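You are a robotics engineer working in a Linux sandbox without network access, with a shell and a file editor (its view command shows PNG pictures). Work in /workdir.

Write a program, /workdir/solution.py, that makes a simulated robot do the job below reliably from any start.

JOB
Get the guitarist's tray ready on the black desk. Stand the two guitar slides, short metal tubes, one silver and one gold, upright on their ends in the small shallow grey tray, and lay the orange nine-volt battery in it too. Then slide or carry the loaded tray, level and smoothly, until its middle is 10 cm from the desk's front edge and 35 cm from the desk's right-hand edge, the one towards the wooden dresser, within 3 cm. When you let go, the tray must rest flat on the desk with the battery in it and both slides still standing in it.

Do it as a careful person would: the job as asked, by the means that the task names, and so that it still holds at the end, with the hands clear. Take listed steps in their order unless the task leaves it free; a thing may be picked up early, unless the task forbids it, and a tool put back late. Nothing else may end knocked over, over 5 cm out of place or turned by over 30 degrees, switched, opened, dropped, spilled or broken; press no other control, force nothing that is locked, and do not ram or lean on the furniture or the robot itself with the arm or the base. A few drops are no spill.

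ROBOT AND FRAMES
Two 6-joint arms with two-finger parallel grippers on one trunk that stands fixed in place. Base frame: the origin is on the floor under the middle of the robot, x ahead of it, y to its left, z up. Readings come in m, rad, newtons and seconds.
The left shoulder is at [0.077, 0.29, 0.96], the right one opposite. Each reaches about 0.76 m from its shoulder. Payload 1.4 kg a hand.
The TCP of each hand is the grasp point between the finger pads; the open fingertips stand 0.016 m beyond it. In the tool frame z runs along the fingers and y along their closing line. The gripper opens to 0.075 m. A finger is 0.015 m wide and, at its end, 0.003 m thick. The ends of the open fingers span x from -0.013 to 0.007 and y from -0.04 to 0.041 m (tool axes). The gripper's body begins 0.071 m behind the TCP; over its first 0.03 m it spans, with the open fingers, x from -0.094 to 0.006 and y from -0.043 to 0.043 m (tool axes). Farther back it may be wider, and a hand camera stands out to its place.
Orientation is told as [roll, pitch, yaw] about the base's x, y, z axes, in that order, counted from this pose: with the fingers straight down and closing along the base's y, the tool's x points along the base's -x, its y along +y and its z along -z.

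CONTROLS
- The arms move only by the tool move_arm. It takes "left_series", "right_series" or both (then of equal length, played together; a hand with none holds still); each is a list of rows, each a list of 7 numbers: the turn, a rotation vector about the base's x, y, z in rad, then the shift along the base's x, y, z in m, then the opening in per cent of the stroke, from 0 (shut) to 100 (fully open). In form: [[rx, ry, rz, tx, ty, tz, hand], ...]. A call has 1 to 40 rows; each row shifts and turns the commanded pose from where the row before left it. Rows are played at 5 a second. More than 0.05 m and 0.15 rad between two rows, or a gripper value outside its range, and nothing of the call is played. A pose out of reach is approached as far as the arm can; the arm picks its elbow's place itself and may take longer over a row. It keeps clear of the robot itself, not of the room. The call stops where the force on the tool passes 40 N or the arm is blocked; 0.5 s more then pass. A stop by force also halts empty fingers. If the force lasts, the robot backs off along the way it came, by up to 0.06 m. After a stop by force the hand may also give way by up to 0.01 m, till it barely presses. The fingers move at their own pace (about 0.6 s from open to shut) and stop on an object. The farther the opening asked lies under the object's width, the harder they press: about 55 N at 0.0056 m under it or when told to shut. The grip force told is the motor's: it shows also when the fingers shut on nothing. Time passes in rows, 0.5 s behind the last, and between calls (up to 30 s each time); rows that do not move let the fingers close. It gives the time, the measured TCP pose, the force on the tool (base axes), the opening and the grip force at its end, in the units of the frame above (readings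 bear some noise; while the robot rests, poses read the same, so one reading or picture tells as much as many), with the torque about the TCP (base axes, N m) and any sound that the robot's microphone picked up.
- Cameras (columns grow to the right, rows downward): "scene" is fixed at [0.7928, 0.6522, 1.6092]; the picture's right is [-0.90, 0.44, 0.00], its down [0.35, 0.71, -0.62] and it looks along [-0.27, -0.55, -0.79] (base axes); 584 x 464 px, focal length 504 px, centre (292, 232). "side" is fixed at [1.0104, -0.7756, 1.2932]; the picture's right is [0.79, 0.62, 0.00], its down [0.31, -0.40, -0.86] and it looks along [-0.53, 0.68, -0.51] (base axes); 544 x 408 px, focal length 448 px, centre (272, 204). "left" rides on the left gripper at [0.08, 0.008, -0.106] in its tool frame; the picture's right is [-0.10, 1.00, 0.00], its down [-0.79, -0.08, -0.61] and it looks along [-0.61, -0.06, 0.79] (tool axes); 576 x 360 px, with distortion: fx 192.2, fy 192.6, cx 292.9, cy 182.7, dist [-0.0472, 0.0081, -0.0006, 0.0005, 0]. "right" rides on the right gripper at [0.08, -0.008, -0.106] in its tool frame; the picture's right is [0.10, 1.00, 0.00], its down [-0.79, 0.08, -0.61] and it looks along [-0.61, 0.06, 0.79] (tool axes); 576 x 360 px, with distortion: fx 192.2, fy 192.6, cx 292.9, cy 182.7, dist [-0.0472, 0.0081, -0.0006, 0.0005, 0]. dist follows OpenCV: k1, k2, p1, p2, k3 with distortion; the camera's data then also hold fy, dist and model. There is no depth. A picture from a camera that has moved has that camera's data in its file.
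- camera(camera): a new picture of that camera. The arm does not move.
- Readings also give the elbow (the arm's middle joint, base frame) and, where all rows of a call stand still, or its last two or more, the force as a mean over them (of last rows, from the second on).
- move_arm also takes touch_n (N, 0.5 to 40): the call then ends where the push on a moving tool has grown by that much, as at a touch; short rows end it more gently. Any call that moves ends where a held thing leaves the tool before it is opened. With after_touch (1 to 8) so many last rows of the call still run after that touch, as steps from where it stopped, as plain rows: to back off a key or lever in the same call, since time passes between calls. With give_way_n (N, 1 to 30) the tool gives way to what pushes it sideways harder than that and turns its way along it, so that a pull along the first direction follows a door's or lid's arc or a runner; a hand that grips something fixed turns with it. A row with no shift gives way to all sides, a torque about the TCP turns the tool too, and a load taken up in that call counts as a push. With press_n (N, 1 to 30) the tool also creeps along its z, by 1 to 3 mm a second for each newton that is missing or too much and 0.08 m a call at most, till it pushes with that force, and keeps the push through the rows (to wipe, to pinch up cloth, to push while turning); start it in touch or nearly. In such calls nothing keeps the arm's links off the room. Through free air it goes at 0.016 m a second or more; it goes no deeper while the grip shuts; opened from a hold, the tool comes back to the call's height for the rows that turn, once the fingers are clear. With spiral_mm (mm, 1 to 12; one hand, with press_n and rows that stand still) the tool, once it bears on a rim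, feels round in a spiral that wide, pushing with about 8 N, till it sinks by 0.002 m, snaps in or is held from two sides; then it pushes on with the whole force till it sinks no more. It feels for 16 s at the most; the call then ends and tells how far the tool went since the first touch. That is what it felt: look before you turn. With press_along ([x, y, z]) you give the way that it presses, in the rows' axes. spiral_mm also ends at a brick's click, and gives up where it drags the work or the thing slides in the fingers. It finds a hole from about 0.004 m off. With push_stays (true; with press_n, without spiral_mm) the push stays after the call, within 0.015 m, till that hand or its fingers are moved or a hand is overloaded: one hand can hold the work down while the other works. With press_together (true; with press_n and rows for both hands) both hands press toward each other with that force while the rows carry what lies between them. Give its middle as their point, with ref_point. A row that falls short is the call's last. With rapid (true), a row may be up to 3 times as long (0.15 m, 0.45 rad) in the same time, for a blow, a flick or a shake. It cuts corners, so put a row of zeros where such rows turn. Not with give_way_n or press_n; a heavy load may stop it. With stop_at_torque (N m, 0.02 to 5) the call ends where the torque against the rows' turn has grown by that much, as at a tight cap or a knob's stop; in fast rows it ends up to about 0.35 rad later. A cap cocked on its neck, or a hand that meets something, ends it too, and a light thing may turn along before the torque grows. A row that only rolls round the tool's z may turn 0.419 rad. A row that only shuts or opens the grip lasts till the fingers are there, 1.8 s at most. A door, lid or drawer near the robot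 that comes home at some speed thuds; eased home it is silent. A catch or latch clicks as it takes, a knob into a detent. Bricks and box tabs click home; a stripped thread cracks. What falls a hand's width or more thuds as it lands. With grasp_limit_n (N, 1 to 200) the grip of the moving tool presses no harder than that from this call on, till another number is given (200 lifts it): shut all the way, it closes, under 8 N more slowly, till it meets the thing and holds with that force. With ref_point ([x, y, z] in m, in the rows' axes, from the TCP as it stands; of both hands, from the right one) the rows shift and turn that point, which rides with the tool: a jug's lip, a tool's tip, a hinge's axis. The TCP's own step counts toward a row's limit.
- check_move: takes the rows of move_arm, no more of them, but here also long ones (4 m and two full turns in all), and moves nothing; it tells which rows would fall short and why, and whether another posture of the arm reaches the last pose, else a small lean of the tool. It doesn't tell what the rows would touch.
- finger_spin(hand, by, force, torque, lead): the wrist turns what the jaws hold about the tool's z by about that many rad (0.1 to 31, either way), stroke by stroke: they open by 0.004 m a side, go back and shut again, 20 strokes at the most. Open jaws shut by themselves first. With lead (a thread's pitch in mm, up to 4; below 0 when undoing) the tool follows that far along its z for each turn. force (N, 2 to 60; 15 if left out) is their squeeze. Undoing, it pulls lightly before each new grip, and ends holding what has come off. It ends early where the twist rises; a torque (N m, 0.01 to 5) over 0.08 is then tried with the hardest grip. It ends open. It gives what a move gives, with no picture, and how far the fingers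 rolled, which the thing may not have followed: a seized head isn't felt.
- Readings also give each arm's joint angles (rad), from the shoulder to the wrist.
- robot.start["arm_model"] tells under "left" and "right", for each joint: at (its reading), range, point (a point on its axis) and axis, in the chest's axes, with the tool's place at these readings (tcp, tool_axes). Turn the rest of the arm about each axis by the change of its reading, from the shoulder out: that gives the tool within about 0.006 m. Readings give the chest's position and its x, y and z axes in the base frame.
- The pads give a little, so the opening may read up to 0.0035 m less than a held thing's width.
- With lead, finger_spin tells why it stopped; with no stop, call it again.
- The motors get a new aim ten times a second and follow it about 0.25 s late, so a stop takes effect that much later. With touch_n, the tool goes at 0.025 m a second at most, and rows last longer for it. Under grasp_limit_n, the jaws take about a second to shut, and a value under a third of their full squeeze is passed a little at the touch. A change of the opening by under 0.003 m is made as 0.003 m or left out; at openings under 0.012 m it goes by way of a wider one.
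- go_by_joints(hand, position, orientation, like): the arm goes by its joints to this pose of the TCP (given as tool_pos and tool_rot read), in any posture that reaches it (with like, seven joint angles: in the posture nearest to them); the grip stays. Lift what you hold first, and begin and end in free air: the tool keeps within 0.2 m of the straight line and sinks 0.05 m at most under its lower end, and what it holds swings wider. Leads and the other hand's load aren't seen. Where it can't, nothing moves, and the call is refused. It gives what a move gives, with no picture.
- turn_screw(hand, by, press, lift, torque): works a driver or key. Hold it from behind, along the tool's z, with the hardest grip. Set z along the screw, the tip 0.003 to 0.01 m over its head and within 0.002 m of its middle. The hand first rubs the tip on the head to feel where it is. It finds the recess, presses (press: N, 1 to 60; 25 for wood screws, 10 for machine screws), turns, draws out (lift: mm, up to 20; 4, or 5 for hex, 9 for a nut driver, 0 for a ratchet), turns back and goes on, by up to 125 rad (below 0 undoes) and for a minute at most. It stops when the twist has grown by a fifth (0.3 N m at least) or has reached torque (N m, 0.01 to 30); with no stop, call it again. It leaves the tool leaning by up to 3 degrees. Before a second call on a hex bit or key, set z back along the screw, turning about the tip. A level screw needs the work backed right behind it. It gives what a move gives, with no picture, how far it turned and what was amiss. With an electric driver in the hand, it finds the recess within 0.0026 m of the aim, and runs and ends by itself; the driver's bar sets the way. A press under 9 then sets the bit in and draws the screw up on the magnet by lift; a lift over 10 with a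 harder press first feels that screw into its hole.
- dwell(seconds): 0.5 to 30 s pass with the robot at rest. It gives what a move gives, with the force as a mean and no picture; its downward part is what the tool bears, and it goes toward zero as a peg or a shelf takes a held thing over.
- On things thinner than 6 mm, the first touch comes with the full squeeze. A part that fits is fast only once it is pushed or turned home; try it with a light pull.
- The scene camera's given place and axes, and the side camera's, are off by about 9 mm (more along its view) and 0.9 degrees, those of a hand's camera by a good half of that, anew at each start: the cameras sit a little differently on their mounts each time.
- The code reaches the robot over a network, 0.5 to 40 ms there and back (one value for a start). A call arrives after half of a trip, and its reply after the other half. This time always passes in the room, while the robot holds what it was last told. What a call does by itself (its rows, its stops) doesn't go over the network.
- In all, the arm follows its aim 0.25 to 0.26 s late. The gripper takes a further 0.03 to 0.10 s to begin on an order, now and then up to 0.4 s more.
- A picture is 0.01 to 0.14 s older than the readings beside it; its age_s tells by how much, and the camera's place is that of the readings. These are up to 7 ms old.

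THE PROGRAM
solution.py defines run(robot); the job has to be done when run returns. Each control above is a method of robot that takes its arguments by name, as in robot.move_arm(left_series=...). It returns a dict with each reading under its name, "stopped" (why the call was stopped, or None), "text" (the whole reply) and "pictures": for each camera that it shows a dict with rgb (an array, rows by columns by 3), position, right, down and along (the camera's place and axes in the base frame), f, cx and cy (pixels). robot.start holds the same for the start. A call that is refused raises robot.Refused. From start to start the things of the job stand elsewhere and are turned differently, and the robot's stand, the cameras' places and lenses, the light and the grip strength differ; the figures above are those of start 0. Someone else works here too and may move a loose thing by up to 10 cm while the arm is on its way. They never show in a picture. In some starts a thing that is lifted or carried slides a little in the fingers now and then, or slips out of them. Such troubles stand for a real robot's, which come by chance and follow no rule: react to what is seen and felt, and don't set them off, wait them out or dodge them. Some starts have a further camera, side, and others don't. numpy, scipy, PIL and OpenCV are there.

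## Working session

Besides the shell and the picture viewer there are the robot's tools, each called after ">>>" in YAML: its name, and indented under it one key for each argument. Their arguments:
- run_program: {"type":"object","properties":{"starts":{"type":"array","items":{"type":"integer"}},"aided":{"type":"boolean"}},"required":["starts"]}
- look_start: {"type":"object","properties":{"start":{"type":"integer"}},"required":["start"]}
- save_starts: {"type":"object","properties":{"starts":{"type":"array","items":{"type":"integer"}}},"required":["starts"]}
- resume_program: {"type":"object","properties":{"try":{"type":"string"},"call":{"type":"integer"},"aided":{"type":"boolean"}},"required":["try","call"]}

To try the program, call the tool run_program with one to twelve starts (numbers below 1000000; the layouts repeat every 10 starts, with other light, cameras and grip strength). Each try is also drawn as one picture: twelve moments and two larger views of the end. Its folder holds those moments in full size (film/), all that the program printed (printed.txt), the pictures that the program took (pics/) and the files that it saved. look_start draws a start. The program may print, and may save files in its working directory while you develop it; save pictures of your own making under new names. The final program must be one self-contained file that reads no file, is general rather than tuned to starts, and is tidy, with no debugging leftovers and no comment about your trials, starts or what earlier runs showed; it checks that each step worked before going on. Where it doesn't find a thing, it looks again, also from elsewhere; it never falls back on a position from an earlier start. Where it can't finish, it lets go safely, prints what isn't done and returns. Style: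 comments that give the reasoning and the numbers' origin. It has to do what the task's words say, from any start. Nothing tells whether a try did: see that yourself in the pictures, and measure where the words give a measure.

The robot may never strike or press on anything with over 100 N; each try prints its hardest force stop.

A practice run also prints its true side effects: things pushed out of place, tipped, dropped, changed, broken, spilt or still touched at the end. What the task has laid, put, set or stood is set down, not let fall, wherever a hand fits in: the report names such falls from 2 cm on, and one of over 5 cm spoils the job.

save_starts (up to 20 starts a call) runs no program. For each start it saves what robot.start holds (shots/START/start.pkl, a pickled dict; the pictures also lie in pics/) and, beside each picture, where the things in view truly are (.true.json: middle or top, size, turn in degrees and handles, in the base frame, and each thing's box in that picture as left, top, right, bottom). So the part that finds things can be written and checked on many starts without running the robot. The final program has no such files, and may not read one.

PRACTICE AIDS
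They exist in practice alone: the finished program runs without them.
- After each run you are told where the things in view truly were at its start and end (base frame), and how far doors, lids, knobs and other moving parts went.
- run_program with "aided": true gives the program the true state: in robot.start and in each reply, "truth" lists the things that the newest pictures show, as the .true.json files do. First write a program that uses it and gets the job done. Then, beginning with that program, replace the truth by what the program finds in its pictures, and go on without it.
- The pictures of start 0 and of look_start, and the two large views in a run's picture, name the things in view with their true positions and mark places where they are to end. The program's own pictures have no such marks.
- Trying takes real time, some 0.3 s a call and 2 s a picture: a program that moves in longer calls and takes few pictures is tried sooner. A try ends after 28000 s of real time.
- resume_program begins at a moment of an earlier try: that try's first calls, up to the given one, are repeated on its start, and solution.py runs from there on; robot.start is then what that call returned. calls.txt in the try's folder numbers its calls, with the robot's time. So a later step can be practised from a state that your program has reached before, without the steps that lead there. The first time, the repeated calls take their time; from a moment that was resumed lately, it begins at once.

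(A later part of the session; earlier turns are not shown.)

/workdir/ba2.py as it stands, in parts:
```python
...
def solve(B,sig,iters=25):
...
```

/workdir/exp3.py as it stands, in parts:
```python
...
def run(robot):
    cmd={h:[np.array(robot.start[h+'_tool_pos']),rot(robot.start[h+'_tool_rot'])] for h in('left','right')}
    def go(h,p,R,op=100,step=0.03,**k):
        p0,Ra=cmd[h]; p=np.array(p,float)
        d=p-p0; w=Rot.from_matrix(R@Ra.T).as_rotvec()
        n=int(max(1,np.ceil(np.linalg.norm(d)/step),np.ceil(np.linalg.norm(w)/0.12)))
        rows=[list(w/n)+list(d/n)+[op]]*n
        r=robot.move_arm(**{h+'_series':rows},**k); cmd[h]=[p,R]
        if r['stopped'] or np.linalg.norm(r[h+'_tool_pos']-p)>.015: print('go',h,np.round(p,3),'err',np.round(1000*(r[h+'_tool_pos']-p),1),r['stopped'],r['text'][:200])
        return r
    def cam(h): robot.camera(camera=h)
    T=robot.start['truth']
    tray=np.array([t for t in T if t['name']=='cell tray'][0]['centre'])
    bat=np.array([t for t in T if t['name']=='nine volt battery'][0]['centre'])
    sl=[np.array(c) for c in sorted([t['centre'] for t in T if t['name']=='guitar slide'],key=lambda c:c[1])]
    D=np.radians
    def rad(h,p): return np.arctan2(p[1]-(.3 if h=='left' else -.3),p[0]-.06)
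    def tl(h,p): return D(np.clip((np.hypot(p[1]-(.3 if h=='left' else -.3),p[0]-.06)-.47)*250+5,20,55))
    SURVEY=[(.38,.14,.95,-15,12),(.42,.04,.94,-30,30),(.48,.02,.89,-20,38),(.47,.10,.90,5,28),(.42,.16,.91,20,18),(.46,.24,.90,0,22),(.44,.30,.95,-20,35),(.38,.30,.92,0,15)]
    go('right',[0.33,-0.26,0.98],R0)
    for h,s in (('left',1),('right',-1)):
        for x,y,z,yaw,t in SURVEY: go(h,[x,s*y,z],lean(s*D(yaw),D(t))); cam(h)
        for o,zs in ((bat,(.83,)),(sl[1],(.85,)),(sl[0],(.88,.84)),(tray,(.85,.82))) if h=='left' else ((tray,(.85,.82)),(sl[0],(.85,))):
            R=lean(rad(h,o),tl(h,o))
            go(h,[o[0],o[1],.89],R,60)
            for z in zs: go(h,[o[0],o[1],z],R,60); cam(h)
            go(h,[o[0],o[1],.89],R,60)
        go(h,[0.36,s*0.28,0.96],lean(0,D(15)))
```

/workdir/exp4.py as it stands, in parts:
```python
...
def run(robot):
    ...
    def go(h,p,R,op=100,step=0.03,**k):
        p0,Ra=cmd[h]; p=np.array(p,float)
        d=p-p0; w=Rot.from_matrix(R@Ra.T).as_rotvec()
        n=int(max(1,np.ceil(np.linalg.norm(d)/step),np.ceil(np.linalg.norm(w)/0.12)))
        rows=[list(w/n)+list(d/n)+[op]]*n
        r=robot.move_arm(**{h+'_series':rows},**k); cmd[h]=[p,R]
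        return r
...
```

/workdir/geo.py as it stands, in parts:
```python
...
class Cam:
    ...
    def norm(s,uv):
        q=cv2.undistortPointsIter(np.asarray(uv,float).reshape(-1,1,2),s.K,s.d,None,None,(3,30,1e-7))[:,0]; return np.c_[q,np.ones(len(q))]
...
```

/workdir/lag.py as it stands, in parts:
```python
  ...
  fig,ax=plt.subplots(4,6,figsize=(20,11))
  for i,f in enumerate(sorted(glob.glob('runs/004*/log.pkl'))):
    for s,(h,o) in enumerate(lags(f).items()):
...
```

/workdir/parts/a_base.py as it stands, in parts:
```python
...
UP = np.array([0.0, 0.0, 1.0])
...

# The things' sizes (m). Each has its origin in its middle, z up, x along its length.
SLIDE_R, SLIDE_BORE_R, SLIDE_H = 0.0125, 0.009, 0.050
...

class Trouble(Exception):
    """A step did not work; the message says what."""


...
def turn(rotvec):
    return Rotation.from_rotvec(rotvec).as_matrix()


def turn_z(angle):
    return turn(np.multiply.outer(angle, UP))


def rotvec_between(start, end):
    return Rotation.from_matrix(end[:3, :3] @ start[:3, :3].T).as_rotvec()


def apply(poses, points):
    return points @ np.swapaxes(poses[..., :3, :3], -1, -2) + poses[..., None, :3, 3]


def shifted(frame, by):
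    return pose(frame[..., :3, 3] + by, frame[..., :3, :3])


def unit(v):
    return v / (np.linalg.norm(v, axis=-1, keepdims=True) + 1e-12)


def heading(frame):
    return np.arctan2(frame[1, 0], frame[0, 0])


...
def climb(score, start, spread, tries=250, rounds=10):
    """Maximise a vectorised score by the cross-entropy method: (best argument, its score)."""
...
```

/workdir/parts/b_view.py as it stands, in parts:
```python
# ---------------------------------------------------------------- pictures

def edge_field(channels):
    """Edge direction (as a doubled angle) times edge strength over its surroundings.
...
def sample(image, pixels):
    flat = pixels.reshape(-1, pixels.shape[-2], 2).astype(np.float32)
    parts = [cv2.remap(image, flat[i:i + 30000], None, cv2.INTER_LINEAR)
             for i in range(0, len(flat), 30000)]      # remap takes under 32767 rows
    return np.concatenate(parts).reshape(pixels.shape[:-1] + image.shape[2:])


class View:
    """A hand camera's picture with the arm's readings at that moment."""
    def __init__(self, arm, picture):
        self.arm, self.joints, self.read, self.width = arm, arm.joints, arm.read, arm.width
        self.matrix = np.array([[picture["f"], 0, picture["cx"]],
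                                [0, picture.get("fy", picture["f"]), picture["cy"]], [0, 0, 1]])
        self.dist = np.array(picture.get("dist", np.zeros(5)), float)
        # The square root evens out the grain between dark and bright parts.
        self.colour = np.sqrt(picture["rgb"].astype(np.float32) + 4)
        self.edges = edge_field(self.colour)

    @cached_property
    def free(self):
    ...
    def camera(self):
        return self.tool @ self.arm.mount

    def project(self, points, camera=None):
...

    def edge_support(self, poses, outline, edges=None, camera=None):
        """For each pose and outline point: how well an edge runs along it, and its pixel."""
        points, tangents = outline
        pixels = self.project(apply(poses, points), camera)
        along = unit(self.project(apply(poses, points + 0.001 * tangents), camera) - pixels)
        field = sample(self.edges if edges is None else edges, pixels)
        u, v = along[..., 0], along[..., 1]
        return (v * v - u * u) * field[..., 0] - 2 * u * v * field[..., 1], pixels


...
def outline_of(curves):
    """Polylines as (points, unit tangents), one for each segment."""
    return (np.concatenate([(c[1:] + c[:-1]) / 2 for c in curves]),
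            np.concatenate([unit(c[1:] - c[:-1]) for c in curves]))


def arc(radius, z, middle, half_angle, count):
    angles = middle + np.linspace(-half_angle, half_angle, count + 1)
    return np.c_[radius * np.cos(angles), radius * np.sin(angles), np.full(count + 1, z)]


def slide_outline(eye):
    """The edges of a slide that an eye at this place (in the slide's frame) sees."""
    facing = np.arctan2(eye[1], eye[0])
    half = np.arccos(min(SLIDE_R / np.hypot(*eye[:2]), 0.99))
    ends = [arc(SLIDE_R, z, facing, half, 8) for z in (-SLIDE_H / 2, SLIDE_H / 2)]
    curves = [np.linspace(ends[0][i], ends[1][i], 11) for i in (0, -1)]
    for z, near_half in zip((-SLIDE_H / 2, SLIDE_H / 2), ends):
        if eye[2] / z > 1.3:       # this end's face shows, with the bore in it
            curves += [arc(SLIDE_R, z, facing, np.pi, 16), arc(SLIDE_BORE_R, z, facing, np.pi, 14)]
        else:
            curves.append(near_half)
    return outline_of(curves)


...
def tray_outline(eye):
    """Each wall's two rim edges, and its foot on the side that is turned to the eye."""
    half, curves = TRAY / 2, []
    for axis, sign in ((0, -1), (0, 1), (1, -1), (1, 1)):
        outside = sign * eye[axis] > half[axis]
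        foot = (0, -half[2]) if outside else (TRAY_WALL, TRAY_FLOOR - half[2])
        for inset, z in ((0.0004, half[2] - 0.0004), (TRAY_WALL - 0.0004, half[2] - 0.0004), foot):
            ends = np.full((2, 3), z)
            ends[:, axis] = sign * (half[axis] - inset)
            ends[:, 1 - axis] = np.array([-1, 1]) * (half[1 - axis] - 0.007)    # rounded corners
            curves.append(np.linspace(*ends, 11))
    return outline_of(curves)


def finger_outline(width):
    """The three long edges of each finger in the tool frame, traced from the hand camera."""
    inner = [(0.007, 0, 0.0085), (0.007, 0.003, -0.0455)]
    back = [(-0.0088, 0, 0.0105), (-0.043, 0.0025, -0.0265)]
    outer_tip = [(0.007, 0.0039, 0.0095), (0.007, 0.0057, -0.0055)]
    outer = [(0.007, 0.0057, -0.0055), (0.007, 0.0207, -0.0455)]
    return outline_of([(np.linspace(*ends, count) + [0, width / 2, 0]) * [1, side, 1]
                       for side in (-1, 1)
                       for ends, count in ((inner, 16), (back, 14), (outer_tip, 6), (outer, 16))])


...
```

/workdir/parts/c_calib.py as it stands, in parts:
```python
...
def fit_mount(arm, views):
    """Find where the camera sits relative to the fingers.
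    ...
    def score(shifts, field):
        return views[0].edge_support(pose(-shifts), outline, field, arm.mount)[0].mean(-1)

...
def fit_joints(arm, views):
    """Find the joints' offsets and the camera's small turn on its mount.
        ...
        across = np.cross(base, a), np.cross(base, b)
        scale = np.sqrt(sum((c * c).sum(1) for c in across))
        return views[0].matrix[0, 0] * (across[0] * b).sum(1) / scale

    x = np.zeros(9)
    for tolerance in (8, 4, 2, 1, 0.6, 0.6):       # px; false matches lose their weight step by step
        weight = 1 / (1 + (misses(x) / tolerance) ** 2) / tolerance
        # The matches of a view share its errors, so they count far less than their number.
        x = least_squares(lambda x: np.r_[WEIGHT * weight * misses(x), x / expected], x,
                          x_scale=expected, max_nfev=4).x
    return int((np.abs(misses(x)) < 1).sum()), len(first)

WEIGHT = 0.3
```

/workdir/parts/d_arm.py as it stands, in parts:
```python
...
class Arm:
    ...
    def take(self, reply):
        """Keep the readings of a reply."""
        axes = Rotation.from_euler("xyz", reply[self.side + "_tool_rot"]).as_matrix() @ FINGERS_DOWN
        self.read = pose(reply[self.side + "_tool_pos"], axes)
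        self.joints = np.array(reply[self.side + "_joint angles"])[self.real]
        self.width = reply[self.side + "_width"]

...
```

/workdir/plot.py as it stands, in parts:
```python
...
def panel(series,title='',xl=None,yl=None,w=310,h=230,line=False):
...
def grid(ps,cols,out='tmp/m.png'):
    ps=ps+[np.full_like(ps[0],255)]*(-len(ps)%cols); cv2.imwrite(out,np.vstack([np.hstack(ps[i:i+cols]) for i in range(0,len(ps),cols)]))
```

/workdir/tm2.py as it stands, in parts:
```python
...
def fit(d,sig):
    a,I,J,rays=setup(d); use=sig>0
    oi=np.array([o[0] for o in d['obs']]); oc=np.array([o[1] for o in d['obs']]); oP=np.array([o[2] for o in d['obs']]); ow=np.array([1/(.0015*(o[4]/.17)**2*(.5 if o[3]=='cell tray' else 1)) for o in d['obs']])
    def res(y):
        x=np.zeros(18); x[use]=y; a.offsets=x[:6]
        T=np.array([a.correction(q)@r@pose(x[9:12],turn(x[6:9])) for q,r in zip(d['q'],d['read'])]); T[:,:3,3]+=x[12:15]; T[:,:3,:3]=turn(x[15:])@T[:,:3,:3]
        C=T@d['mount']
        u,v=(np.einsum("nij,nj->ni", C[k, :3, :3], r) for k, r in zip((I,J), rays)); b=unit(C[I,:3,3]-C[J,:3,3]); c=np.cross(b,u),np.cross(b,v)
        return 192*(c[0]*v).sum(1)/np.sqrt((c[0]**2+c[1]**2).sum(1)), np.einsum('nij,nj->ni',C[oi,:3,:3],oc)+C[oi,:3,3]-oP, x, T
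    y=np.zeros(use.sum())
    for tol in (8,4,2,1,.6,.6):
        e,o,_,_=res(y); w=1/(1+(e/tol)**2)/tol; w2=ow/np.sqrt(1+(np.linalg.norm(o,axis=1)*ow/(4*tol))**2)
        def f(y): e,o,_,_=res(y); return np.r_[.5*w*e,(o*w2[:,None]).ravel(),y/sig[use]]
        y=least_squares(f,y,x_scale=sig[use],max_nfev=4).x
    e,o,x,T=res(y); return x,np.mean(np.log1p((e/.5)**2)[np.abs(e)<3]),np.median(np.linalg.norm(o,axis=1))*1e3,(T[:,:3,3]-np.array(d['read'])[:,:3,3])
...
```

View /workdir/tmp/m.png

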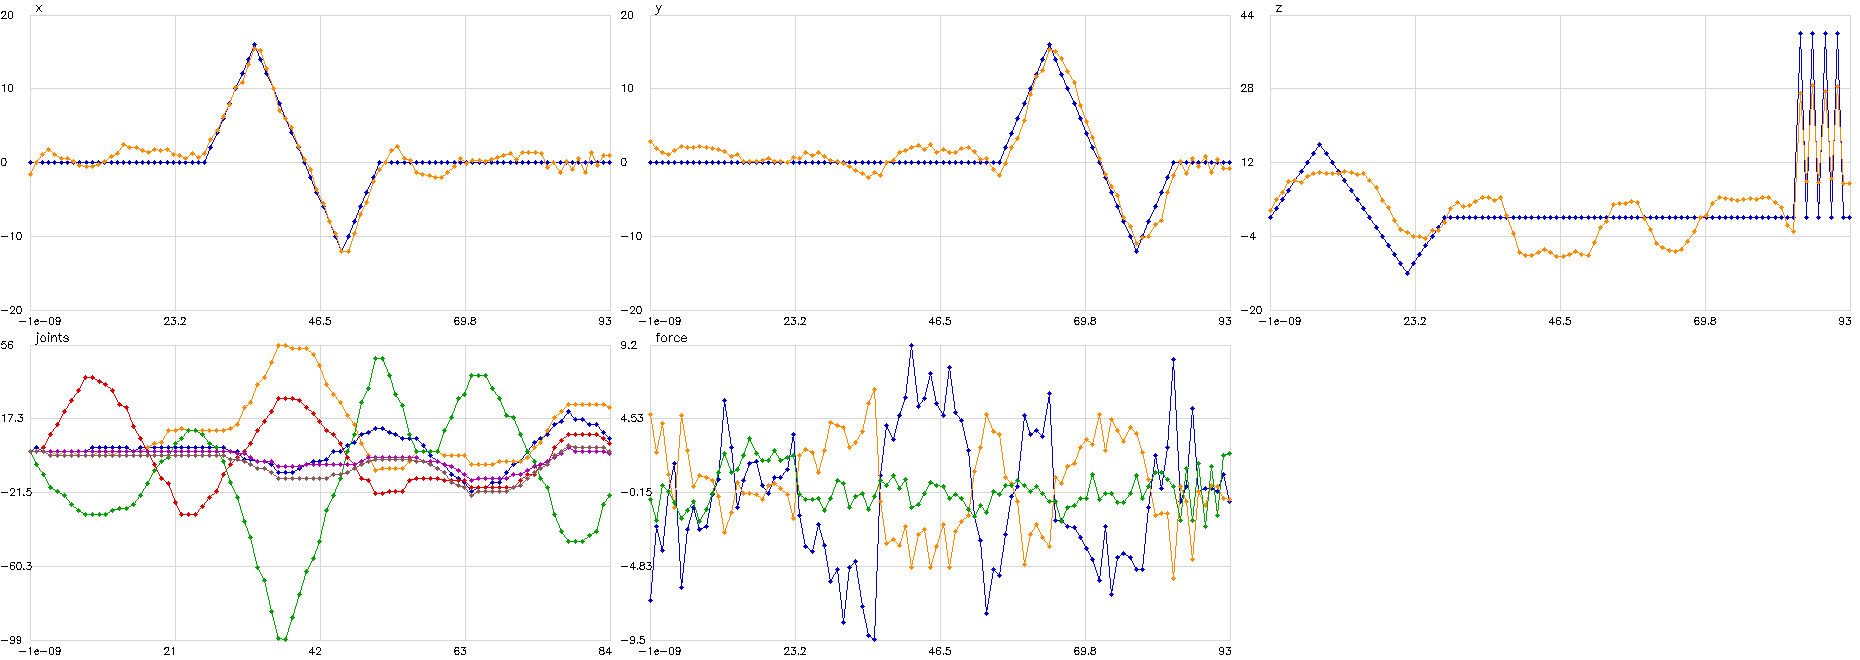

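```bash
cd /workdir
python3 - <<'EOF'
s=open('/workdir/parts/b_view.py').read()
a=s.index('def slide_outline'); b=s.index('def finger_outline')
s=s[:a]+s[b:]
open('/workdir/parts/b_view.py','w').write(s)
s=open('/workdir/parts/a_base.py').read()
a=s.index("# The things' sizes"); b=s.index('class Trouble')
s=s[:a]+'\n'+s[b:]
open('/workdir/parts/a_base.py','w').write(s)
EOF
cat > parts/e_things.py <<'EOF'


# ---------------------------------------------------------------- the things

def solid_distance(beyond):
    """Signed distance to a solid, from how far a point lies beyond each pair of its faces."""
    deepest = np.maximum.reduce(beyond)
    return np.sqrt(sum(np.maximum(b, 0) ** 2 for b in beyond)) + np.minimum(deepest, 0)


class Thing:
    """A loose thing. Its frame has the origin in its middle, z up and x along its length."""

    pose = None

    @property
    def place(self):
        return self.pose[:3, 3]

    def distance(self, points, at=None):
        at = self.pose if at is None else at
        local = (points - at[..., None, :3, 3]) @ at[..., :3, :3]
        return solid_distance(self.beyond(*np.abs(np.moveaxis(local, -1, 0))))

    def beyond(self, x, y, z):
        return [x - self.half[0], y - self.half[1], z - self.half[2]]


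class Slide(Thing):
    name, half, bore = "slide", np.array([0.0125, 0.0125, 0.025]), 0.009
    yaws = [0]

    def beyond(self, x, y, z):
        return [np.hypot(x, y) - self.half[0], z - self.half[2]]

    def outline(self, eye):
        """The edges that an eye at this place (in the thing's frame) sees."""
        radius, ends = self.half[0], (-self.half[2], self.half[2])
        facing = np.arctan2(eye[1], eye[0])
        seen = np.arccos(radius / max(np.hypot(*eye[:2]), 1.01 * radius))
        near = [arc(radius, z, facing, seen, 8) for z in ends]
        curves = [np.linspace(near[0][i], near[1][i], 11) for i in (0, -1)]
        for z, near_half in zip(ends, near):
            if eye[2] / z > 1.3:       # this end's face shows, with the bore in it
                curves += [arc(radius, z, facing, np.pi, 16), arc(self.bore, z, facing, np.pi, 14)]
            else:
                curves.append(near_half)
        return outline_of(curves)


class Battery(Thing):
    name, half = "battery", np.array([0.0222, 0.0128, 0.0083])
    yaws = np.radians(np.arange(0, 180, 10))

    def outline(self, eye):
        """The edges of the case that border on a face turned to the eye."""
        half, curves = self.half, []
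        for axis in range(3):
            a, b = (axis + 1) % 3, (axis + 2) % 3
            for sign_a, sign_b in ((-1, -1), (-1, 1), (1, -1), (1, 1)):
                if sign_a * eye[a] > half[a] or sign_b * eye[b] > half[b]:
                    ends = np.tile(half, (2, 1))
                    ends[:, a] *= sign_a
                    ends[:, b] *= sign_b
                    ends[:, axis] = np.array([-1, 1]) * (half[axis] - 0.002)    # rounded corners
                    curves.append(np.linspace(*ends, int(half[axis] / 0.002)))
        return outline_of(curves)


class Tray(Thing):
    name, half, wall, floor = "tray", np.array([0.0625, 0.0375, 0.007]), 0.003, 0.002
    yaws = np.radians(np.arange(0, 180, 5))

    def beyond(self, x, y, z):
        """Of the walls alone."""
        from_wall = np.maximum(x - self.half[0], y - self.half[1]) + self.wall / 2
        return [np.abs(from_wall) - self.wall / 2, z - self.half[2]]

    def outline(self, eye):
        """Each wall's two rim edges, and its foot on the side that is turned to the eye."""
        half, curves = self.half, []
        for axis, sign in ((0, -1), (0, 1), (1, -1), (1, 1)):
            outside = sign * eye[axis] > half[axis]
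            foot = (0, -half[2]) if outside else (self.wall, self.floor - half[2])
            rim = half[2] - 0.0004       # the rim's edges are rounded
            for inset, z in ((0.0004, rim), (self.wall - 0.0004, rim), foot):
                ends = np.full((2, 3), z)
                ends[:, axis] = sign * (half[axis] - inset)
                ends[:, 1 - axis] = np.array([-1, 1]) * (half[1 - axis] - 0.007)
                curves.append(np.linspace(*ends, 11))
        return outline_of(curves)


# ---------------------------------------------------------------- finding things

CELL = 0.002
GRID = np.stack(np.meshgrid(np.arange(0.30, 0.76, CELL), np.arange(-0.85, 0.50, CELL)), -1)


def edge_map(views, height):
    """The views' edges laid on a level plane: only those at this height fall together."""
    points = np.dstack([GRID, np.full(GRID.shape[:2], height)])
    total, weights = 0, 0.3          # one far view alone does not count in full
    for view in views:
        pixels = view.project(points)
        # Beyond 0.25 m a pixel covers more than a cell.
        near = np.minimum(0.25 / np.linalg.norm(points - view.camera[:3, 3], axis=2), 1) ** 2
        weight = (cv2.erode(sample(view.free, pixels), np.ones((3, 3))) * near)[..., None]
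        total, weights = total + weight * edge_field(sample(view.colour, pixels)), weights + weight
    return (total / weights).astype(np.float32)


def shape_matches(edges, outline, yaws):
    """For each cell of an edge map: how well a flat outline fits there, and at which yaw."""
    reach = int(np.linalg.norm(outline[0][:, :2], axis=1).max() / CELL) + 2
    scores = []
    for rotation in turn_z(np.array(yaws, float)):
        cells = ((outline[0] @ rotation.T)[:, :2] / CELL).round().astype(int) + reach
        u, v, _ = (outline[1] @ rotation.T).T
        kernels = np.zeros((2, 2 * reach + 1, 2 * reach + 1), np.float32)
        for kernel, values in zip(kernels, (v * v - u * u, -2 * u * v)):
            np.add.at(kernel, (cells[:, 1], cells[:, 0]), values / len(cells))
        scores.append(sum(cv2.filter2D(edges[..., k], -1, kernels[k], borderType=cv2.BORDER_CONSTANT)
                          for k in (0, 1)))
    return np.max(scores, 0), np.array(yaws)[np.argmax(scores, 0)]


def candidates(thing, views, ground, allowed, count):
    """The poses on this ground at which the thing's top fits best, with their scores."""
    points, tangents = thing.outline(UP)
    top = points[:, 2] > thing.half[2] - 0.001
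    edges = edge_map(views, ground + 2 * thing.half[2])
    score, yaw = shape_matches(edges, (points[top], tangents[top]), thing.yaws)
    score = score * allowed
    peaks = np.argsort(-(score * (score == maximum_filter(score, 7))).ravel())[:count]
    return [(pose([*GRID.reshape(-1, 2)[i], ground + thing.half[2]], turn_z(yaw.flat[i])), score.flat[i])
            for i in peaks]


def fit(thing, views, guess, others, shift=(0.004, 0.004, 0.002), tilt=0.0):
    """Lay the thing's outline on the views' edges: (pose, support, share of it in sight).

    shift (m) and tilt (rad) tell how far off the guess may be.
    """
    spread = np.r_[shift, tilt, tilt, 0.05 * (len(thing.yaws) > 1)]

    def moved(x):
        return pose(guess[:3, 3] + x[..., :3] * spread[:3], turn(x[..., 3:] * spread[3:]) @ guess[:3, :3])

    def sights(at):
        """For each view: the outline, and which of its points no other thing hides."""
        for view in views:
            eye = view.camera[:3, 3]
            outline = thing.outline(apply(np.linalg.inv(at), eye[None])[0])
            points = apply(at, outline[0])
            rays = points + unit(eye - points) * np.arange(0.002, 0.09, 0.002)[:, None, None]
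            clear = np.ones(len(points), bool)
            for other in others:
                clear &= other.distance(rays).min(0) > 0
            yield view, outline, clear * sample(view.free, view.project(points[None]))[0]

    x = np.zeros(6)
    for field, step, tries, rounds in (("soft_edges", 1, 600, 4), ("edges", 0.4, 300, 8)):
        seen = list(sights(moved(x)))
        total = sum(weight.sum() for _, _, weight in seen) + 1e-6

        def support(batch):
            return sum(view.edge_support(moved(batch), outline, getattr(view, field)) @ weight
                       for view, outline, weight in seen) / total

        x, _ = climb(lambda batch: support(batch) - 0.01 * (batch ** 2).sum(1), x, [step] * 6, tries, rounds)
    return moved(x), support(x[None])[0], max(weight.mean() for _, _, weight in seen)
EOF
python3 - <<'EOF'
s=open('/workdir/parts/b_view.py').read()
s=s.replace('''        self.edges = edge_field(self.colour)
''','''        self.edges = edge_field(self.colour)
        self.soft_edges = cv2.GaussianBlur(self.edges, (0, 0), 1.5)
''').replace('''def edge_support(self, poses, outline, edges=None, camera=None):
        """For each pose and outline point: how well an edge runs along it, and its pixel."""''','''def edge_support(self, poses, outline, edges, camera=None):
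        """For each pose and outline point: how well an edge runs along it."""''').replace("sample(self.edges if edges is None else edges, pixels)","sample(edges, pixels)").replace("field[..., 1], pixels","field[..., 1]")
open('/workdir/parts/b_view.py','w').write(s)
s=open('/workdir/parts/c_calib.py').read()
s=s.replace("arm.mount)[0].mean(-1)","arm.mount).mean(-1)").replace("WEIGHT * weight","0.3 * weight").replace("\nWEIGHT = 0.3\n","")
open('/workdir/parts/c_calib.py','w').write(s)
EOF
cp tv.py tv_old.py
cat > tv.py <<'EOF'
import pickle,glob,sys,time,os
for f in sorted(glob.glob('parts/*.py')): exec(open(f).read())
np.set_printoptions(suppress=True,linewidth=200,precision=1)
class Rb: pass
def load(f,ncal=8):
    S,log=pickle.load(open(f,'rb')); rb=Rb(); rb.start=S
    arms={h:Arm(rb,h) for h in('left','right')}; V={h:[] for h in arms}
    for n,k,r in log:
        if n in('move_arm','dwell'):
            for a in arms.values(): a.take(r)
        elif n=='camera' and k['camera'] in arms:
            v=View(arms[k['camera']],r['pictures'][k['camera']]); v.truth=r.get('truth'); v.rgb=r['pictures'][k['camera']]['rgb']; V[k['camera']].append(v)
    c=f.replace('log.pkl','cal.pkl')
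    if not os.path.exists(c):
        for h,a in arms.items():
            if len(V[h])>=ncal: fit_mount(a,V[h][:ncal]); fit_joints(a,V[h][:ncal])
        pickle.dump({h:(a.mount,a.offsets) for h,a in arms.items()},open(c,'wb'))
    for h,(m,o) in pickle.load(open(c,'rb')).items(): arms[h].mount,arms[h].offsets=m,o
    return arms,V,S
KIND={'guitar slide':Slide,'cell tray':Tray,'nine volt battery':Battery}
def things(truth):
    out=[]
    for t in truth:
        if t['name'] in KIND: o=KIND[t['name']](); o.pose=pose(t['centre'],turn_z(np.radians(t['yaw']))); o.tilt=t['tilt']; out.append(o)
    return out
EOF
cat > t1.py <<'EOF'
from tv import *
ims=[]
for f in sorted(glob.glob('runs/004*/log.pkl')):
    arms,V,S=load(f); views=V['left'][:8]+V['right'][:8]; T=things(S['truth']); t=time.time()
    sw=[candidates(Tray(),views,z,1,1)[0] for z in np.arange(.70,.805,.01)]
    print(f[9:15],'sweep',np.array([s*100 for _,s in sw]),'%.1fs'%(time.time()-t))
    for K in(Tray,Slide,Battery):
        t=time.time(); c=candidates(K(),views,.76,1,4); out=[]
        for p,s in c:
            d=min(np.linalg.norm(o.place-p[:3,3]) for o in T if type(o) is K); q,sup,vis=fit(K(),views,p,[]); e=min((q[:3,3]-o.place for o in T if type(o) is K),key=np.linalg.norm)
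            out.append('%s %.2f/%.2f'%(e*1e3 if d<.01 else 'x',s,sup))
        print('  ',K.name,' | '.join(out),'%.1fs'%(time.time()-t))
    e=edge_map(views,.76); ims.append(np.dstack([e[...,0]*150,np.hypot(e[...,0],e[...,1])*100,-e[...,0]*150]).clip(0,255).astype(np.uint8))
cv2.imwrite('tmp/m.png',np.hstack(ims))
EOF
python3 t1.py
```

```text
start0 sweep [ 38.5  40.9  41.2  51.9  62.9  74.2 103.3  68.2  52.8  45.1  48.3] 7.2s
   tray [-4.4 -0.6  0.5] 1.03/0.84 | x 0.86/0.69 | x 0.49/0.30 | x 0.49/0.47 2.9s
   slide [-4.2 -3.6  1.2] 0.88/0.83 | [-3.4 -4.   0.6] 0.71/0.75 | x 0.49/0.18 | x 0.45/0.15 1.4s
   battery [-4.2 -4.3  1. ] 1.06/0.90 | x 0.63/0.34 | x 0.62/0.31 | x 0.61/0.32 1.4s
start1 sweep [ 37.   40.6  44.6  59.7  70.   83.1 100.9  61.5  57.2  43.6  42. ] 7.1s
   tray [-7.4  1.1 -1.1] 1.01/0.89 | x 0.81/0.85 | x 0.57/0.41 | x 0.47/0.40 2.9s
   slide [-4.5 -1.4 -1. ] 0.89/0.83 | [-4.8 -1.6 -0.6] 0.83/0.76 | x 0.63/0.20 | x 0.55/0.24 1.4s
   battery [-1.8 -1.9  0.5] 1.06/0.79 | x 0.59/0.43 | x 0.56/0.29 | x 0.54/0.42 1.5s
start2 sweep [38.4 39.7 48.7 62.9 71.9 87.3 95.  57.9 58.5 49.  39.1] 7.6s
   tray [-3.7  0.  -0.4] 0.95/0.91 | x 0.54/0.43 | x 0.43/0.46 | x 0.42/0.29 3.2s
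   slide [-1.  -0.  -1.1] 0.89/0.89 | [-0.7 -0.2 -1.5] 0.85/0.91 | x 0.61/0.16 | x 0.60/0.19 1.5s
   battery [-1.7 -1.8  0.1] 1.23/0.98 | x 0.58/0.22 | x 0.55/0.35 | x 0.55/0.31 1.6s
start3 sweep [40.7 43.8 54.9 66.9 75.3 88.8 81.4 54.5 54.7 42.7 41.9] 7.4s
   tray [-2.3 -1.4 -3. ] 0.81/0.88 | x 0.60/0.83 | x 0.48/0.41 | x 0.44/0.40 2.9s
   slide [-1.4 -1.7 -2.7] 0.72/0.78 | [-2.7 -1.8 -2.1] 0.71/0.76 | x 0.39/0.06 | x 0.35/0.15 1.6s
   battery [-2.  -1.2 -1.2] 0.82/0.49 | x 0.63/0.28 | x 0.62/0.32 | x 0.62/0.34 1.6s
start4 sweep [40.3 46.5 56.4 66.3 74.2 85.  85.3 63.  53.2 42.8 41.9] 8.0s
   tray [-2.2  0.4 -2.1] 0.85/0.81 | x 0.62/0.69 | x 0.49/0.36 | x 0.43/0.54 3.2s
   slide [-0.3 -1.3 -1.9] 0.71/0.75 | [-1.1 -1.4 -2.2] 0.62/0.69 | x 0.40/0.10 | x 0.35/0.05 1.6s
   battery [-4.8 -1.2 -1.2] 0.98/0.86 | x 0.62/0.21 | x 0.59/0.29 | x 0.51/0.26 1.7s
start5 sweep [35.9 39.4 36.6 37.9 47.6 61.4 68.2 57.2 57.1 44.9 39.8] 7.6s
   tray x 0.68/0.50 | x 0.47/0.30 | x 0.42/0.23 | [-5.5 -1.6 -0. ] 0.41/0.52 3.2s
   slide [-1.3 -2.1 -1. ] 0.92/0.85 | [-3.5 -1.1  0.3] 0.84/0.79 | x 0.50/0.19 | x 0.50/0.16 1.5s
   battery [-3.5 -0.7  0.8] 1.15/0.91 | x 0.52/0.27 | x 0.51/0.21 | x 0.51/0.25 1.6s
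start7 sweep [34.9 38.9 43.4 55.3 69.1 88.1 98.1 74.4 55.3 57.7 42.9] 7.5s
   tray [-6.   1.1  2.4] 0.98/0.92 | x 0.54/0.36 | x 0.45/0.52 | x 0.44/0.50 3.2s
   slide [-3.6 -1.2  2.4] 0.97/0.98 | [-3.1 -1.4  2.7] 0.96/1.03 | x 0.56/0.29 | x 0.53/0.25 1.6s
   battery [-0.5 -3.9  3.4] 1.05/0.99 | x 0.70/0.47 | x 0.66/0.29 | x 0.62/0.34 1.7s
start8 sweep [36.5 39.1 43.3 53.2 71.4 85.  89.3 63.  59.6 43.6 43.1] 7.6s
   tray [-5.  -0.1 -2.1] 0.89/0.85 | x 0.49/0.32 | x 0.42/0.23 | x 0.41/0.41 2.9s
   slide [-0.7 -3.1  0. ] 0.91/0.88 | [-2.2 -2.6  0. ] 0.86/0.80 | x 0.49/0.17 | x 0.39/0.05 1.5s
   battery [-0.7 -2.   1. ] 1.18/0.98 | x 0.57/0.47 | x 0.56/0.17 | x 0.55/0.39 1.6s
```

View /workdir/tmp/m.png

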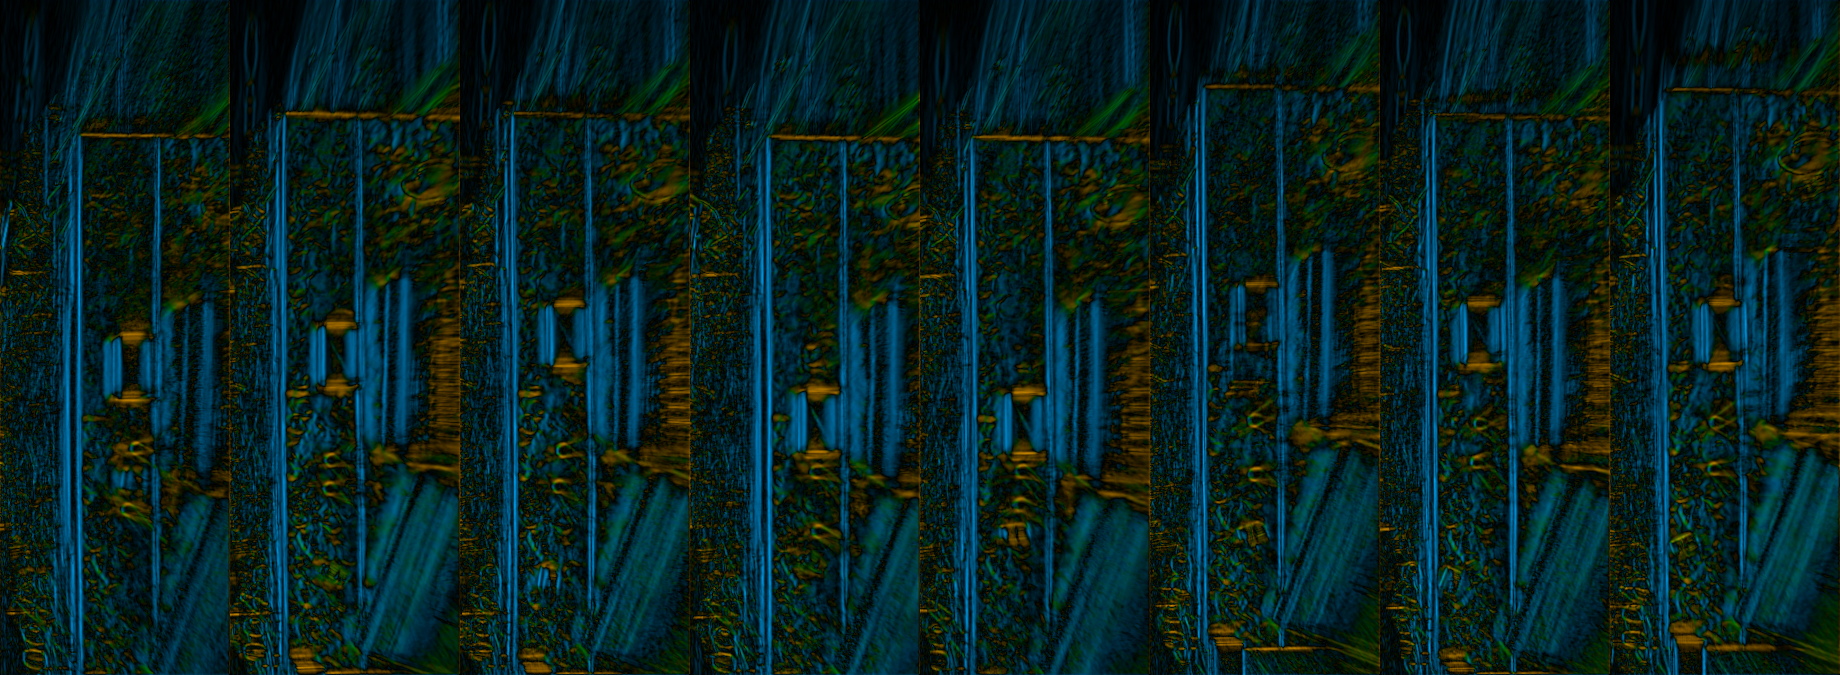

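```bash
cd /workdir; cat >> parts/e_things.py <<'EOF'


def desk_corner(views, height, places):
    """The desk's front right corner: a frame with x away from the robot and y to the left.

    The corner lies nearer than all the things and to their right. The board's underside
    and the apron show as more lines in front of the top edge, so the outline also asks
    for a strip without such lines just behind it.
    """
    along = np.linspace(0.005, 0.2, 60)[:, None]
    x, y, _ = np.eye(3)
    points = np.concatenate([along * y, along * x, along[::2] * y + 0.008 * x])
    tangents = np.repeat([y, x, x], [60, 60, 30], axis=0)
    score, yaw = shape_matches(edge_map(views, height), (points, tangents), np.radians(np.arange(-12, 13)))
    best = np.argmax(score * (GRID < np.min(places, 0)[:2]).all(2))
    return pose([*GRID.reshape(-1, 2)[best], height], turn_z(yaw.flat[best])), score.flat[best]
EOF
cat > t2.py <<'EOF'
from tv import *
R=[]
for f in sorted(glob.glob('runs/004*/log.pkl')):
    arms,V,S=load(f); views=V['left'][:8]+V['right'][:8]; T=things(S['truth']); t=time.time()
    top=[t for t in S['truth'] if t['name']=='desk top'][0]['top']
    c,s=desk_corner(views,.76,[o.place for o in T]); print(f[9:15],'corner',1e3*(c[:2,3]-[top[0]-.088,top[1]-.57]),np.degrees(heading(c)),'%.2f'%s,'goal',1e3*(apply(c,np.array([[.1,.35,0]]))[0,:2]-[top[0]+.012,top[1]-.22]))
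    rng=np.random.default_rng(1)
    for h in V:
      for i,v in enumerate(V[h]):
        T=things(v.truth)
        for o in T:
            d=np.linalg.norm(o.place-v.camera[:3,3])
            if d>.4: continue
            p,s,vis=fit(o,[v],shifted(o.pose,rng.normal(0,.002,3)*[1,1,.5]),[q for q in T if q is not o])
            a=rng.uniform(0,6.3); _,s2,vis2=fit(o,[v],shifted(o.pose,np.array([np.cos(a),np.sin(a),0])*rng.uniform(.04,.08)),[q for q in T if q is not o])
            R.append((o.name,i>=8,d,s,vis,s2,vis2,*(p[:3,3]-o.place)))
pickle.dump(R,open('tmp/R.pkl','wb'))
from plot import *
ps=[]
for n in('slide','battery','tray'):
    r=np.array([x[1:] for x in R if x[0]==n],float); g=r[r[:,3]>.4]; b=r[r[:,5]>.4]
    ps+=[panel([(g[:,1],g[:,2]),(b[:,1],b[:,4])],n+' support vs range',yl=(0,1.6),w=400,h=280),panel([(r[:,3],r[:,2]),(r[:,5],r[:,4])],n+' support vs vis',yl=(0,1.6),w=400,h=280)]
    ps+=[panel([(g[:,1],g[:,6+k]*1e3) for k in range(3)],n+' err vs range',yl=(-10,10),w=400,h=280)]
    n_=g[(g[:,1]<.2)]; print(n,len(n_),n_[:,6:].mean(0)*1e3,n_[:,6:].std(0)*1e3)
grid(ps,3)
EOF
time python3 t2.py
```

```text
start0 corner [1. 5.] 0.0 0.75 goal [1. 5.]
start1 corner [ 1. 11.] 1.0 0.67 goal [-5.1 12.7]
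start2 corner [-3. 11.] 0.0 0.53 goal [-3. 11.]
start3 corner [-3.  9.] 0.0 0.69 goal [-3.  9.]
start4 corner [-5.  9.] 0.0 0.68 goal [-5.  9.]
start5 corner [-1.  7.] 0.0 0.56 goal [-1.  7.]
start7 corner [-1. 19.] 0.0 0.56 goal [-1. 19.]
start8 corner [-5. 13.] 0.0 0.52 goal [-5. 13.]
slide 47 [-1.3 -1.8 -1. ] [1.6 1.7 1.5]
battery 13 [-1.6 -2.  -1.8] [2.3 1.6 1.1]
tray 31 [-1.6 -0.8  0.8] [3.2 3.3 2.2]
real	0m39.594s
user	0m39.562s
sys	0m0.396s
```

View /workdir/tmp/m.png

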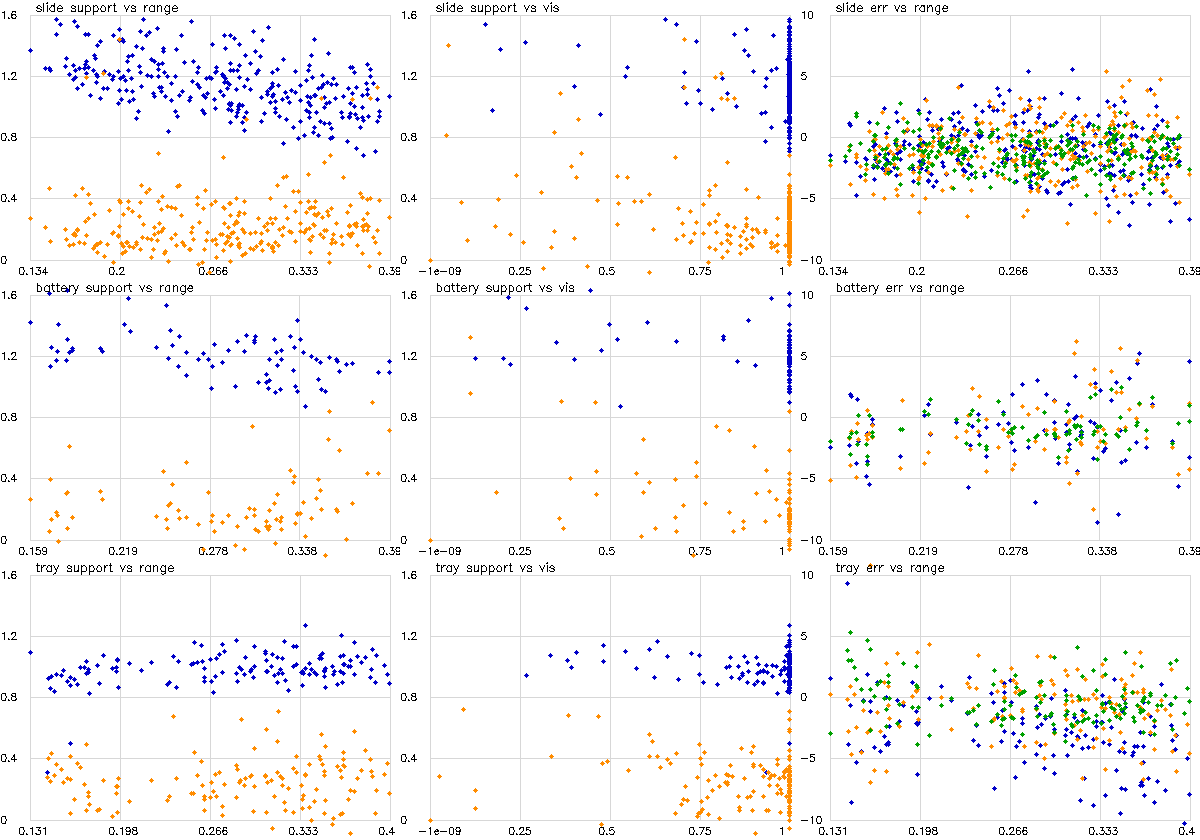

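```bash
cd /workdir; cat > gt5.py <<'EOF'
from tv import *
GT=pickle.load(open('tmp/GT.pkl','rb'))
# linearised global fit: per-arm offsets/mount/shift + shared sag terms
rows=[];rhs=[];A=[];n=0
def feats(a,q,read):
    # horizontal levers (in arm plane) of the TCP / wrist about joints 2,3,4 and side lever about 5
    out=[];M=np.eye(4);P=[];X=[]
    for j in range(6):
        P.append(apply(M,a.points[j][None])[0]); X.append(M[:3,:3]@a.axes[j]); r=turn(a.axes[j]*(q[j]-a.home[j])); M=M@pose(a.points[j]-r@a.points[j],r)
    return np.array(P),np.array(X)
D=[]
for f,g in GT.items():
    for h in('left','right'):
        a=Arm.__new__(Arm); a.home,a.points,a.axes=g['kin'][h]; d=[]
        for i,s in enumerate(g['side']):
            if s!=h: continue
            read=g['read'][i]; C=read@g['mount'][h]; P,X=feats(a,g['q'][i],read); c=C[:3,3]
            J=np.c_[X,np.cross(X,c-P)].T
            Mt=np.r_[np.zeros((3,3)),read[:3,:3]]; Mr=np.r_[read[:3,:3],np.zeros((3,3))]; Sh=np.r_[np.zeros((3,3)),np.eye(3)]
            com=read[:3,3]+read[:3,:3]@[-.04,0,-.12]
            tq=np.array([np.cross(com-P[j],-UP)@X[j] for j in range(6)])
            d.append((np.c_[J,Mr,Mt,Sh],J*tq,np.r_[rotvec_between(C,g['C'][i]),g['C'][i][:3,3]-c],tq))
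        D.append(d)
W=1/np.array([.003]*3+[.001]*3)
for name,ks in(('none',[0]*6),('sag',[0,.1,.1,.1,.1,0])):
  for s123 in (.01,.002):
    sig=np.array([s123]*3+[.1]*3+[.01]*3+[.008]*3+[.03]*3); N=len(D)*15+6; M=[];b=[]
    for k,d in enumerate(D):
        for J,S,e,_ in d:
            m=np.zeros((6,N)); m[:,k*15:k*15+15]=J*sig; m[:,-6:]=S*ks; M.append(m*W[:,None]); b.append(e*W)
    M=np.concatenate(M); b=np.concatenate(b); x=np.linalg.solve(M.T@M+np.eye(N),M.T@b); r=(M@x-b).reshape(-1,6)/W
    X=x[:-6].reshape(-1,15)*sig
    print(name,s123,'cost %.0f'%(((M@x-b)**2).sum()+(x**2).sum()),'k',x[-6:]*ks*1e3,'res',r.std(0)*1e3,'\n  mean',X.mean(0)*1e3,'\n  sd',X.std(0)*1e3)
print(np.array([e[3] for d in D for e in d]).mean(0)*1e3)
EOF
python3 gt5.py
```

```text
none 0.01 cost 1004 k [0. 0. 0. 0. 0. 0.] res [3.6 3.  3.  0.6 0.7 0.6] 
  mean [ -2.9   7.1  -1.    0.    0.1 -12.   -0.1  -2.5  -0.1  -0.6   0.1  -7.5  -0.3   1.9   1.1] 
  sd [ 6.7  5.7  4.2 43.3 18.4 22.1  6.1  6.3  0.3  1.2  1.   1.3 10.7  4.6  4.3]
none 0.002 cost 1169 k [0. 0. 0. 0. 0. 0.] res [3.9 2.9 3.  0.6 0.8 0.8] 
  mean [ -0.9   1.8  -0.    3.6   0.6 -10.4  -0.1  -1.7  -0.1  -0.5   0.2  -7.9   1.    1.9  -0.8] 
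  sd [ 2.7  1.5  0.4 44.  18.3 22.3  5.7  6.4  0.4  1.5  1.4  1.4 10.9  4.2  3.1]
sag 0.01 cost 711 k [  0.   20.8 -23.3 149.2 223.3   0. ] res [2.8 1.8 2.8 0.6 0.7 0.6] 
  mean [ -2.7  -4.1   0.5   3.5  -2.2 -11.8  -0.7  -5.5  -0.   -0.4   0.   -5.8  -0.3   1.9   0.6] 
  sd [ 6.8  5.5  3.9 43.2 18.6 22.1  5.   6.2  0.3  1.3  1.2  1.2 10.7  4.7  4. ]
sag 0.002 cost 839 k [  0.   15.3 -15.6 153.9 227.9   0. ] res [2.9 1.9 2.8 0.6 0.8 0.7] 
  mean [ -1.3  -0.5   0.    0.3  -1.9 -10.6  -0.6  -5.5  -0.    0.1   0.2  -5.4   0.1   1.9   2. ] 
  sd [ 2.8  1.5  0.4 44.  18.5 22.3  4.9  6.3  0.4  1.5  1.6  1.3 10.8  4.2  3. ]
[  0.  417.4 292.   46.3  -1.5   0. ]
```

```bash
cd /workdir; cat > parts/d_arm.py <<'EOF'


# ---------------------------------------------------------------- the arms

# How far each joint gives under the hand's weight, in rad for each metre of its lever.
GIVE = np.array([0, 0.005, 0.0, 0.17, 0.2, 0])


class Arm:
    def __init__(self, robot, side):
        self.robot, self.side, self.sign = robot, side, 1 if side == "left" else -1
        model = robot.start["arm_model"][side]
        self.real = [i for i, axis in enumerate(model["axis"]) if np.any(axis)]
        self.home = np.array(model["at"])[self.real]
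        self.points = np.array(model["point"])[self.real] + robot.start["chest position"]
        self.axes = unit(np.array(model["axis"])[self.real])
        self.home_tool = pose(np.add(model["tcp"], robot.start["chest position"]),
                              Rotation.from_matrix(np.transpose(model["tool_axes"])).as_matrix())
        self.offsets = np.zeros(6)
        self.take(robot.start)
        picture = robot.start["pictures"][side]
        axes = Rotation.from_matrix(np.array([picture[k] for k in ("right", "down", "along")]).T)
        self.mount = np.linalg.inv(self.read) @ pose(picture["position"], axes.as_matrix())

    def take(self, reply):
        """Keep the readings of a reply."""
        axes = Rotation.from_euler("xyz", reply[self.side + "_tool_rot"]).as_matrix() @ FINGERS_DOWN
        self.read = pose(reply[self.side + "_tool_pos"], axes)
        self.joints = np.array(reply[self.side + "_joint angles"])[self.real]
        self.width = reply[self.side + "_width"]

    def links(self, joints):
        """How each link has moved from its place in the arm's model."""
        out = [np.eye(4)]
        for rotation, point in zip(turn(self.axes * (joints - self.home)[:, None]), self.points):
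            out.append(out[-1] @ pose(point - rotation @ point, rotation))
        return np.array(out[1:])

    def tool_at(self, joints):
        return self.links(joints)[-1] @ self.home_tool

    def correction(self, joints):
        """What turns a pose as it is read at these joint angles into the true one."""
        links = self.links(joints)
        tool = links[-1] @ self.home_tool
        weight = apply(tool, np.array([[-0.04, 0, -0.12]]))       # the middle of the gripper's body
        levers = np.cross(weight - apply(links, self.points[:, None])[:, 0], -UP)
        sag = GIVE * np.einsum("ni,nij,nj->n", levers, links[:, :3, :3], self.axes)
        ahead = self.home * [0, 1, 1, 1, 1, 0]
        drift = (self.tool_at(ahead + self.offsets) - self.tool_at(ahead))[:3, 3]
        return shifted(self.tool_at(joints + self.offsets + sag), -drift) @ np.linalg.inv(tool)
EOF
cat > t3.py <<'EOF'
import tv
from tv import *
GT=pickle.load(open('tmp/GT.pkl','rb'))
if len(sys.argv)>1: GIVE[:]=eval(sys.argv[1])
E=[];G=[];O=[]
for f,g in GT.items():
    c=f.replace('log.pkl','cal.pkl'); os.path.exists(c) and os.remove(c)
    arms,VV,S=load(f); V=VV['left']+VV['right']; os.remove(c)
    for h,a in arms.items():
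        e=np.array([np.r_[np.degrees(rotvec_between(c,v.camera)),1e3*(v.camera[:3,3]-c[:3,3])] for v,c in zip(V,g['C']) if v.arm is a])*[-a.sign,1,-a.sign,1,-a.sign,1]
        E.append(np.r_[e[:8].mean(0),e[8:].mean(0),e.std(0)])
    T=things(S['truth']); top=[t for t in S['truth'] if t['name']=='desk top'][0]['top']
    c,s=desk_corner(VV['right'][:8],.76,[o.place for o in T]); G.append(1e3*(apply(c,np.array([[.1,.35,0]]))[0,:2]-[top[0]+.012,top[1]-.22]))
np.set_printoptions(precision=2)
print(GIVE);print(np.mean(E,0)); print(np.std(E,0)); print(np.array(G).T.round())
EOF
(python3 t3.py "[0,0,0,0,0,0]"; python3 t3.py "[0,0.0,0.0,.17,.2,0]") > tmp/a.txt & (python3 t3.py "[0,.02,-0.02,.15,.22,0]"; python3 t3.py "[0,.02,0.0,.15,.2,0]") > tmp/b.txt; wait; cat tmp/a.txt tmp/b.txt
```

```text
[0. 0. 0. 0. 0. 0.]
[ 0.34  0.25  0.09 -0.12 -0.67 -1.72  0.51  0.13  0.25 -0.63  0.21 -1.19  0.17  0.13  0.16  1.02  0.96  0.92]
[0.25 0.54 0.51 2.58 1.94 1.89 0.32 0.56 0.54 2.21 1.26 1.36 0.09 0.03 0.02 0.48 0.25 0.3 ]
[[ 1. -5. -3. -3. -5. -1. -1. -5.]
 [ 5. 13. 11.  9.  9.  7. 19. 13.]]
[0.   0.   0.   0.17 0.2  0.  ]
[ 0.17  0.21  0.16 -1.74 -0.72 -1.49  0.32  0.07  0.31 -2.32 -0.06 -0.81  0.15  0.12  0.15  0.97  0.92  0.98]
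[0.27 0.53 0.5  2.51 2.11 1.84 0.3  0.51 0.51 2.2  1.46 1.27 0.06 0.02 0.02 0.5  0.2  0.34]
[[  1.  -3.  -3.  -1.  -3.   1.   1.  -3.]
 [  3.  13.  11.   9.   9.   5.  11. 231.]]
[ 0.    0.02 -0.02  0.15  0.22  0.  ]
[ 0.03  0.29  0.06  0.1   0.03 -2.42  0.1   0.26  0.19 -0.96  0.6  -3.25  0.13  0.09  0.15  1.05  0.88  0.86]
[0.26 0.52 0.49 2.5  2.09 1.84 0.28 0.51 0.5  2.22 1.44 1.39 0.05 0.03 0.02 0.56 0.19 0.3 ]
[[ 3. -3. -1. -1. -3.  1.  1. -3.]
 [ 3. 11. 17.  9.  7.  5. 17.  9.]]
[0.   0.02 0.   0.15 0.2  0.  ]
[ 0.    0.28  0.05 -1.55 -0.03 -3.57  0.07  0.24  0.18 -2.62  0.51 -4.4   0.13  0.1   0.15  1.04  0.88  0.88]
[0.26 0.52 0.49 2.49 2.12 1.82 0.28 0.51 0.5  2.18 1.49 1.38 0.05 0.03 0.02 0.57 0.18 0.3 ]
[[ 1. -5. -3. -3. -5. -1. -1. -5.]
 [ 5. 13. 11.  9.  9.  7. 11. 11.]]
```

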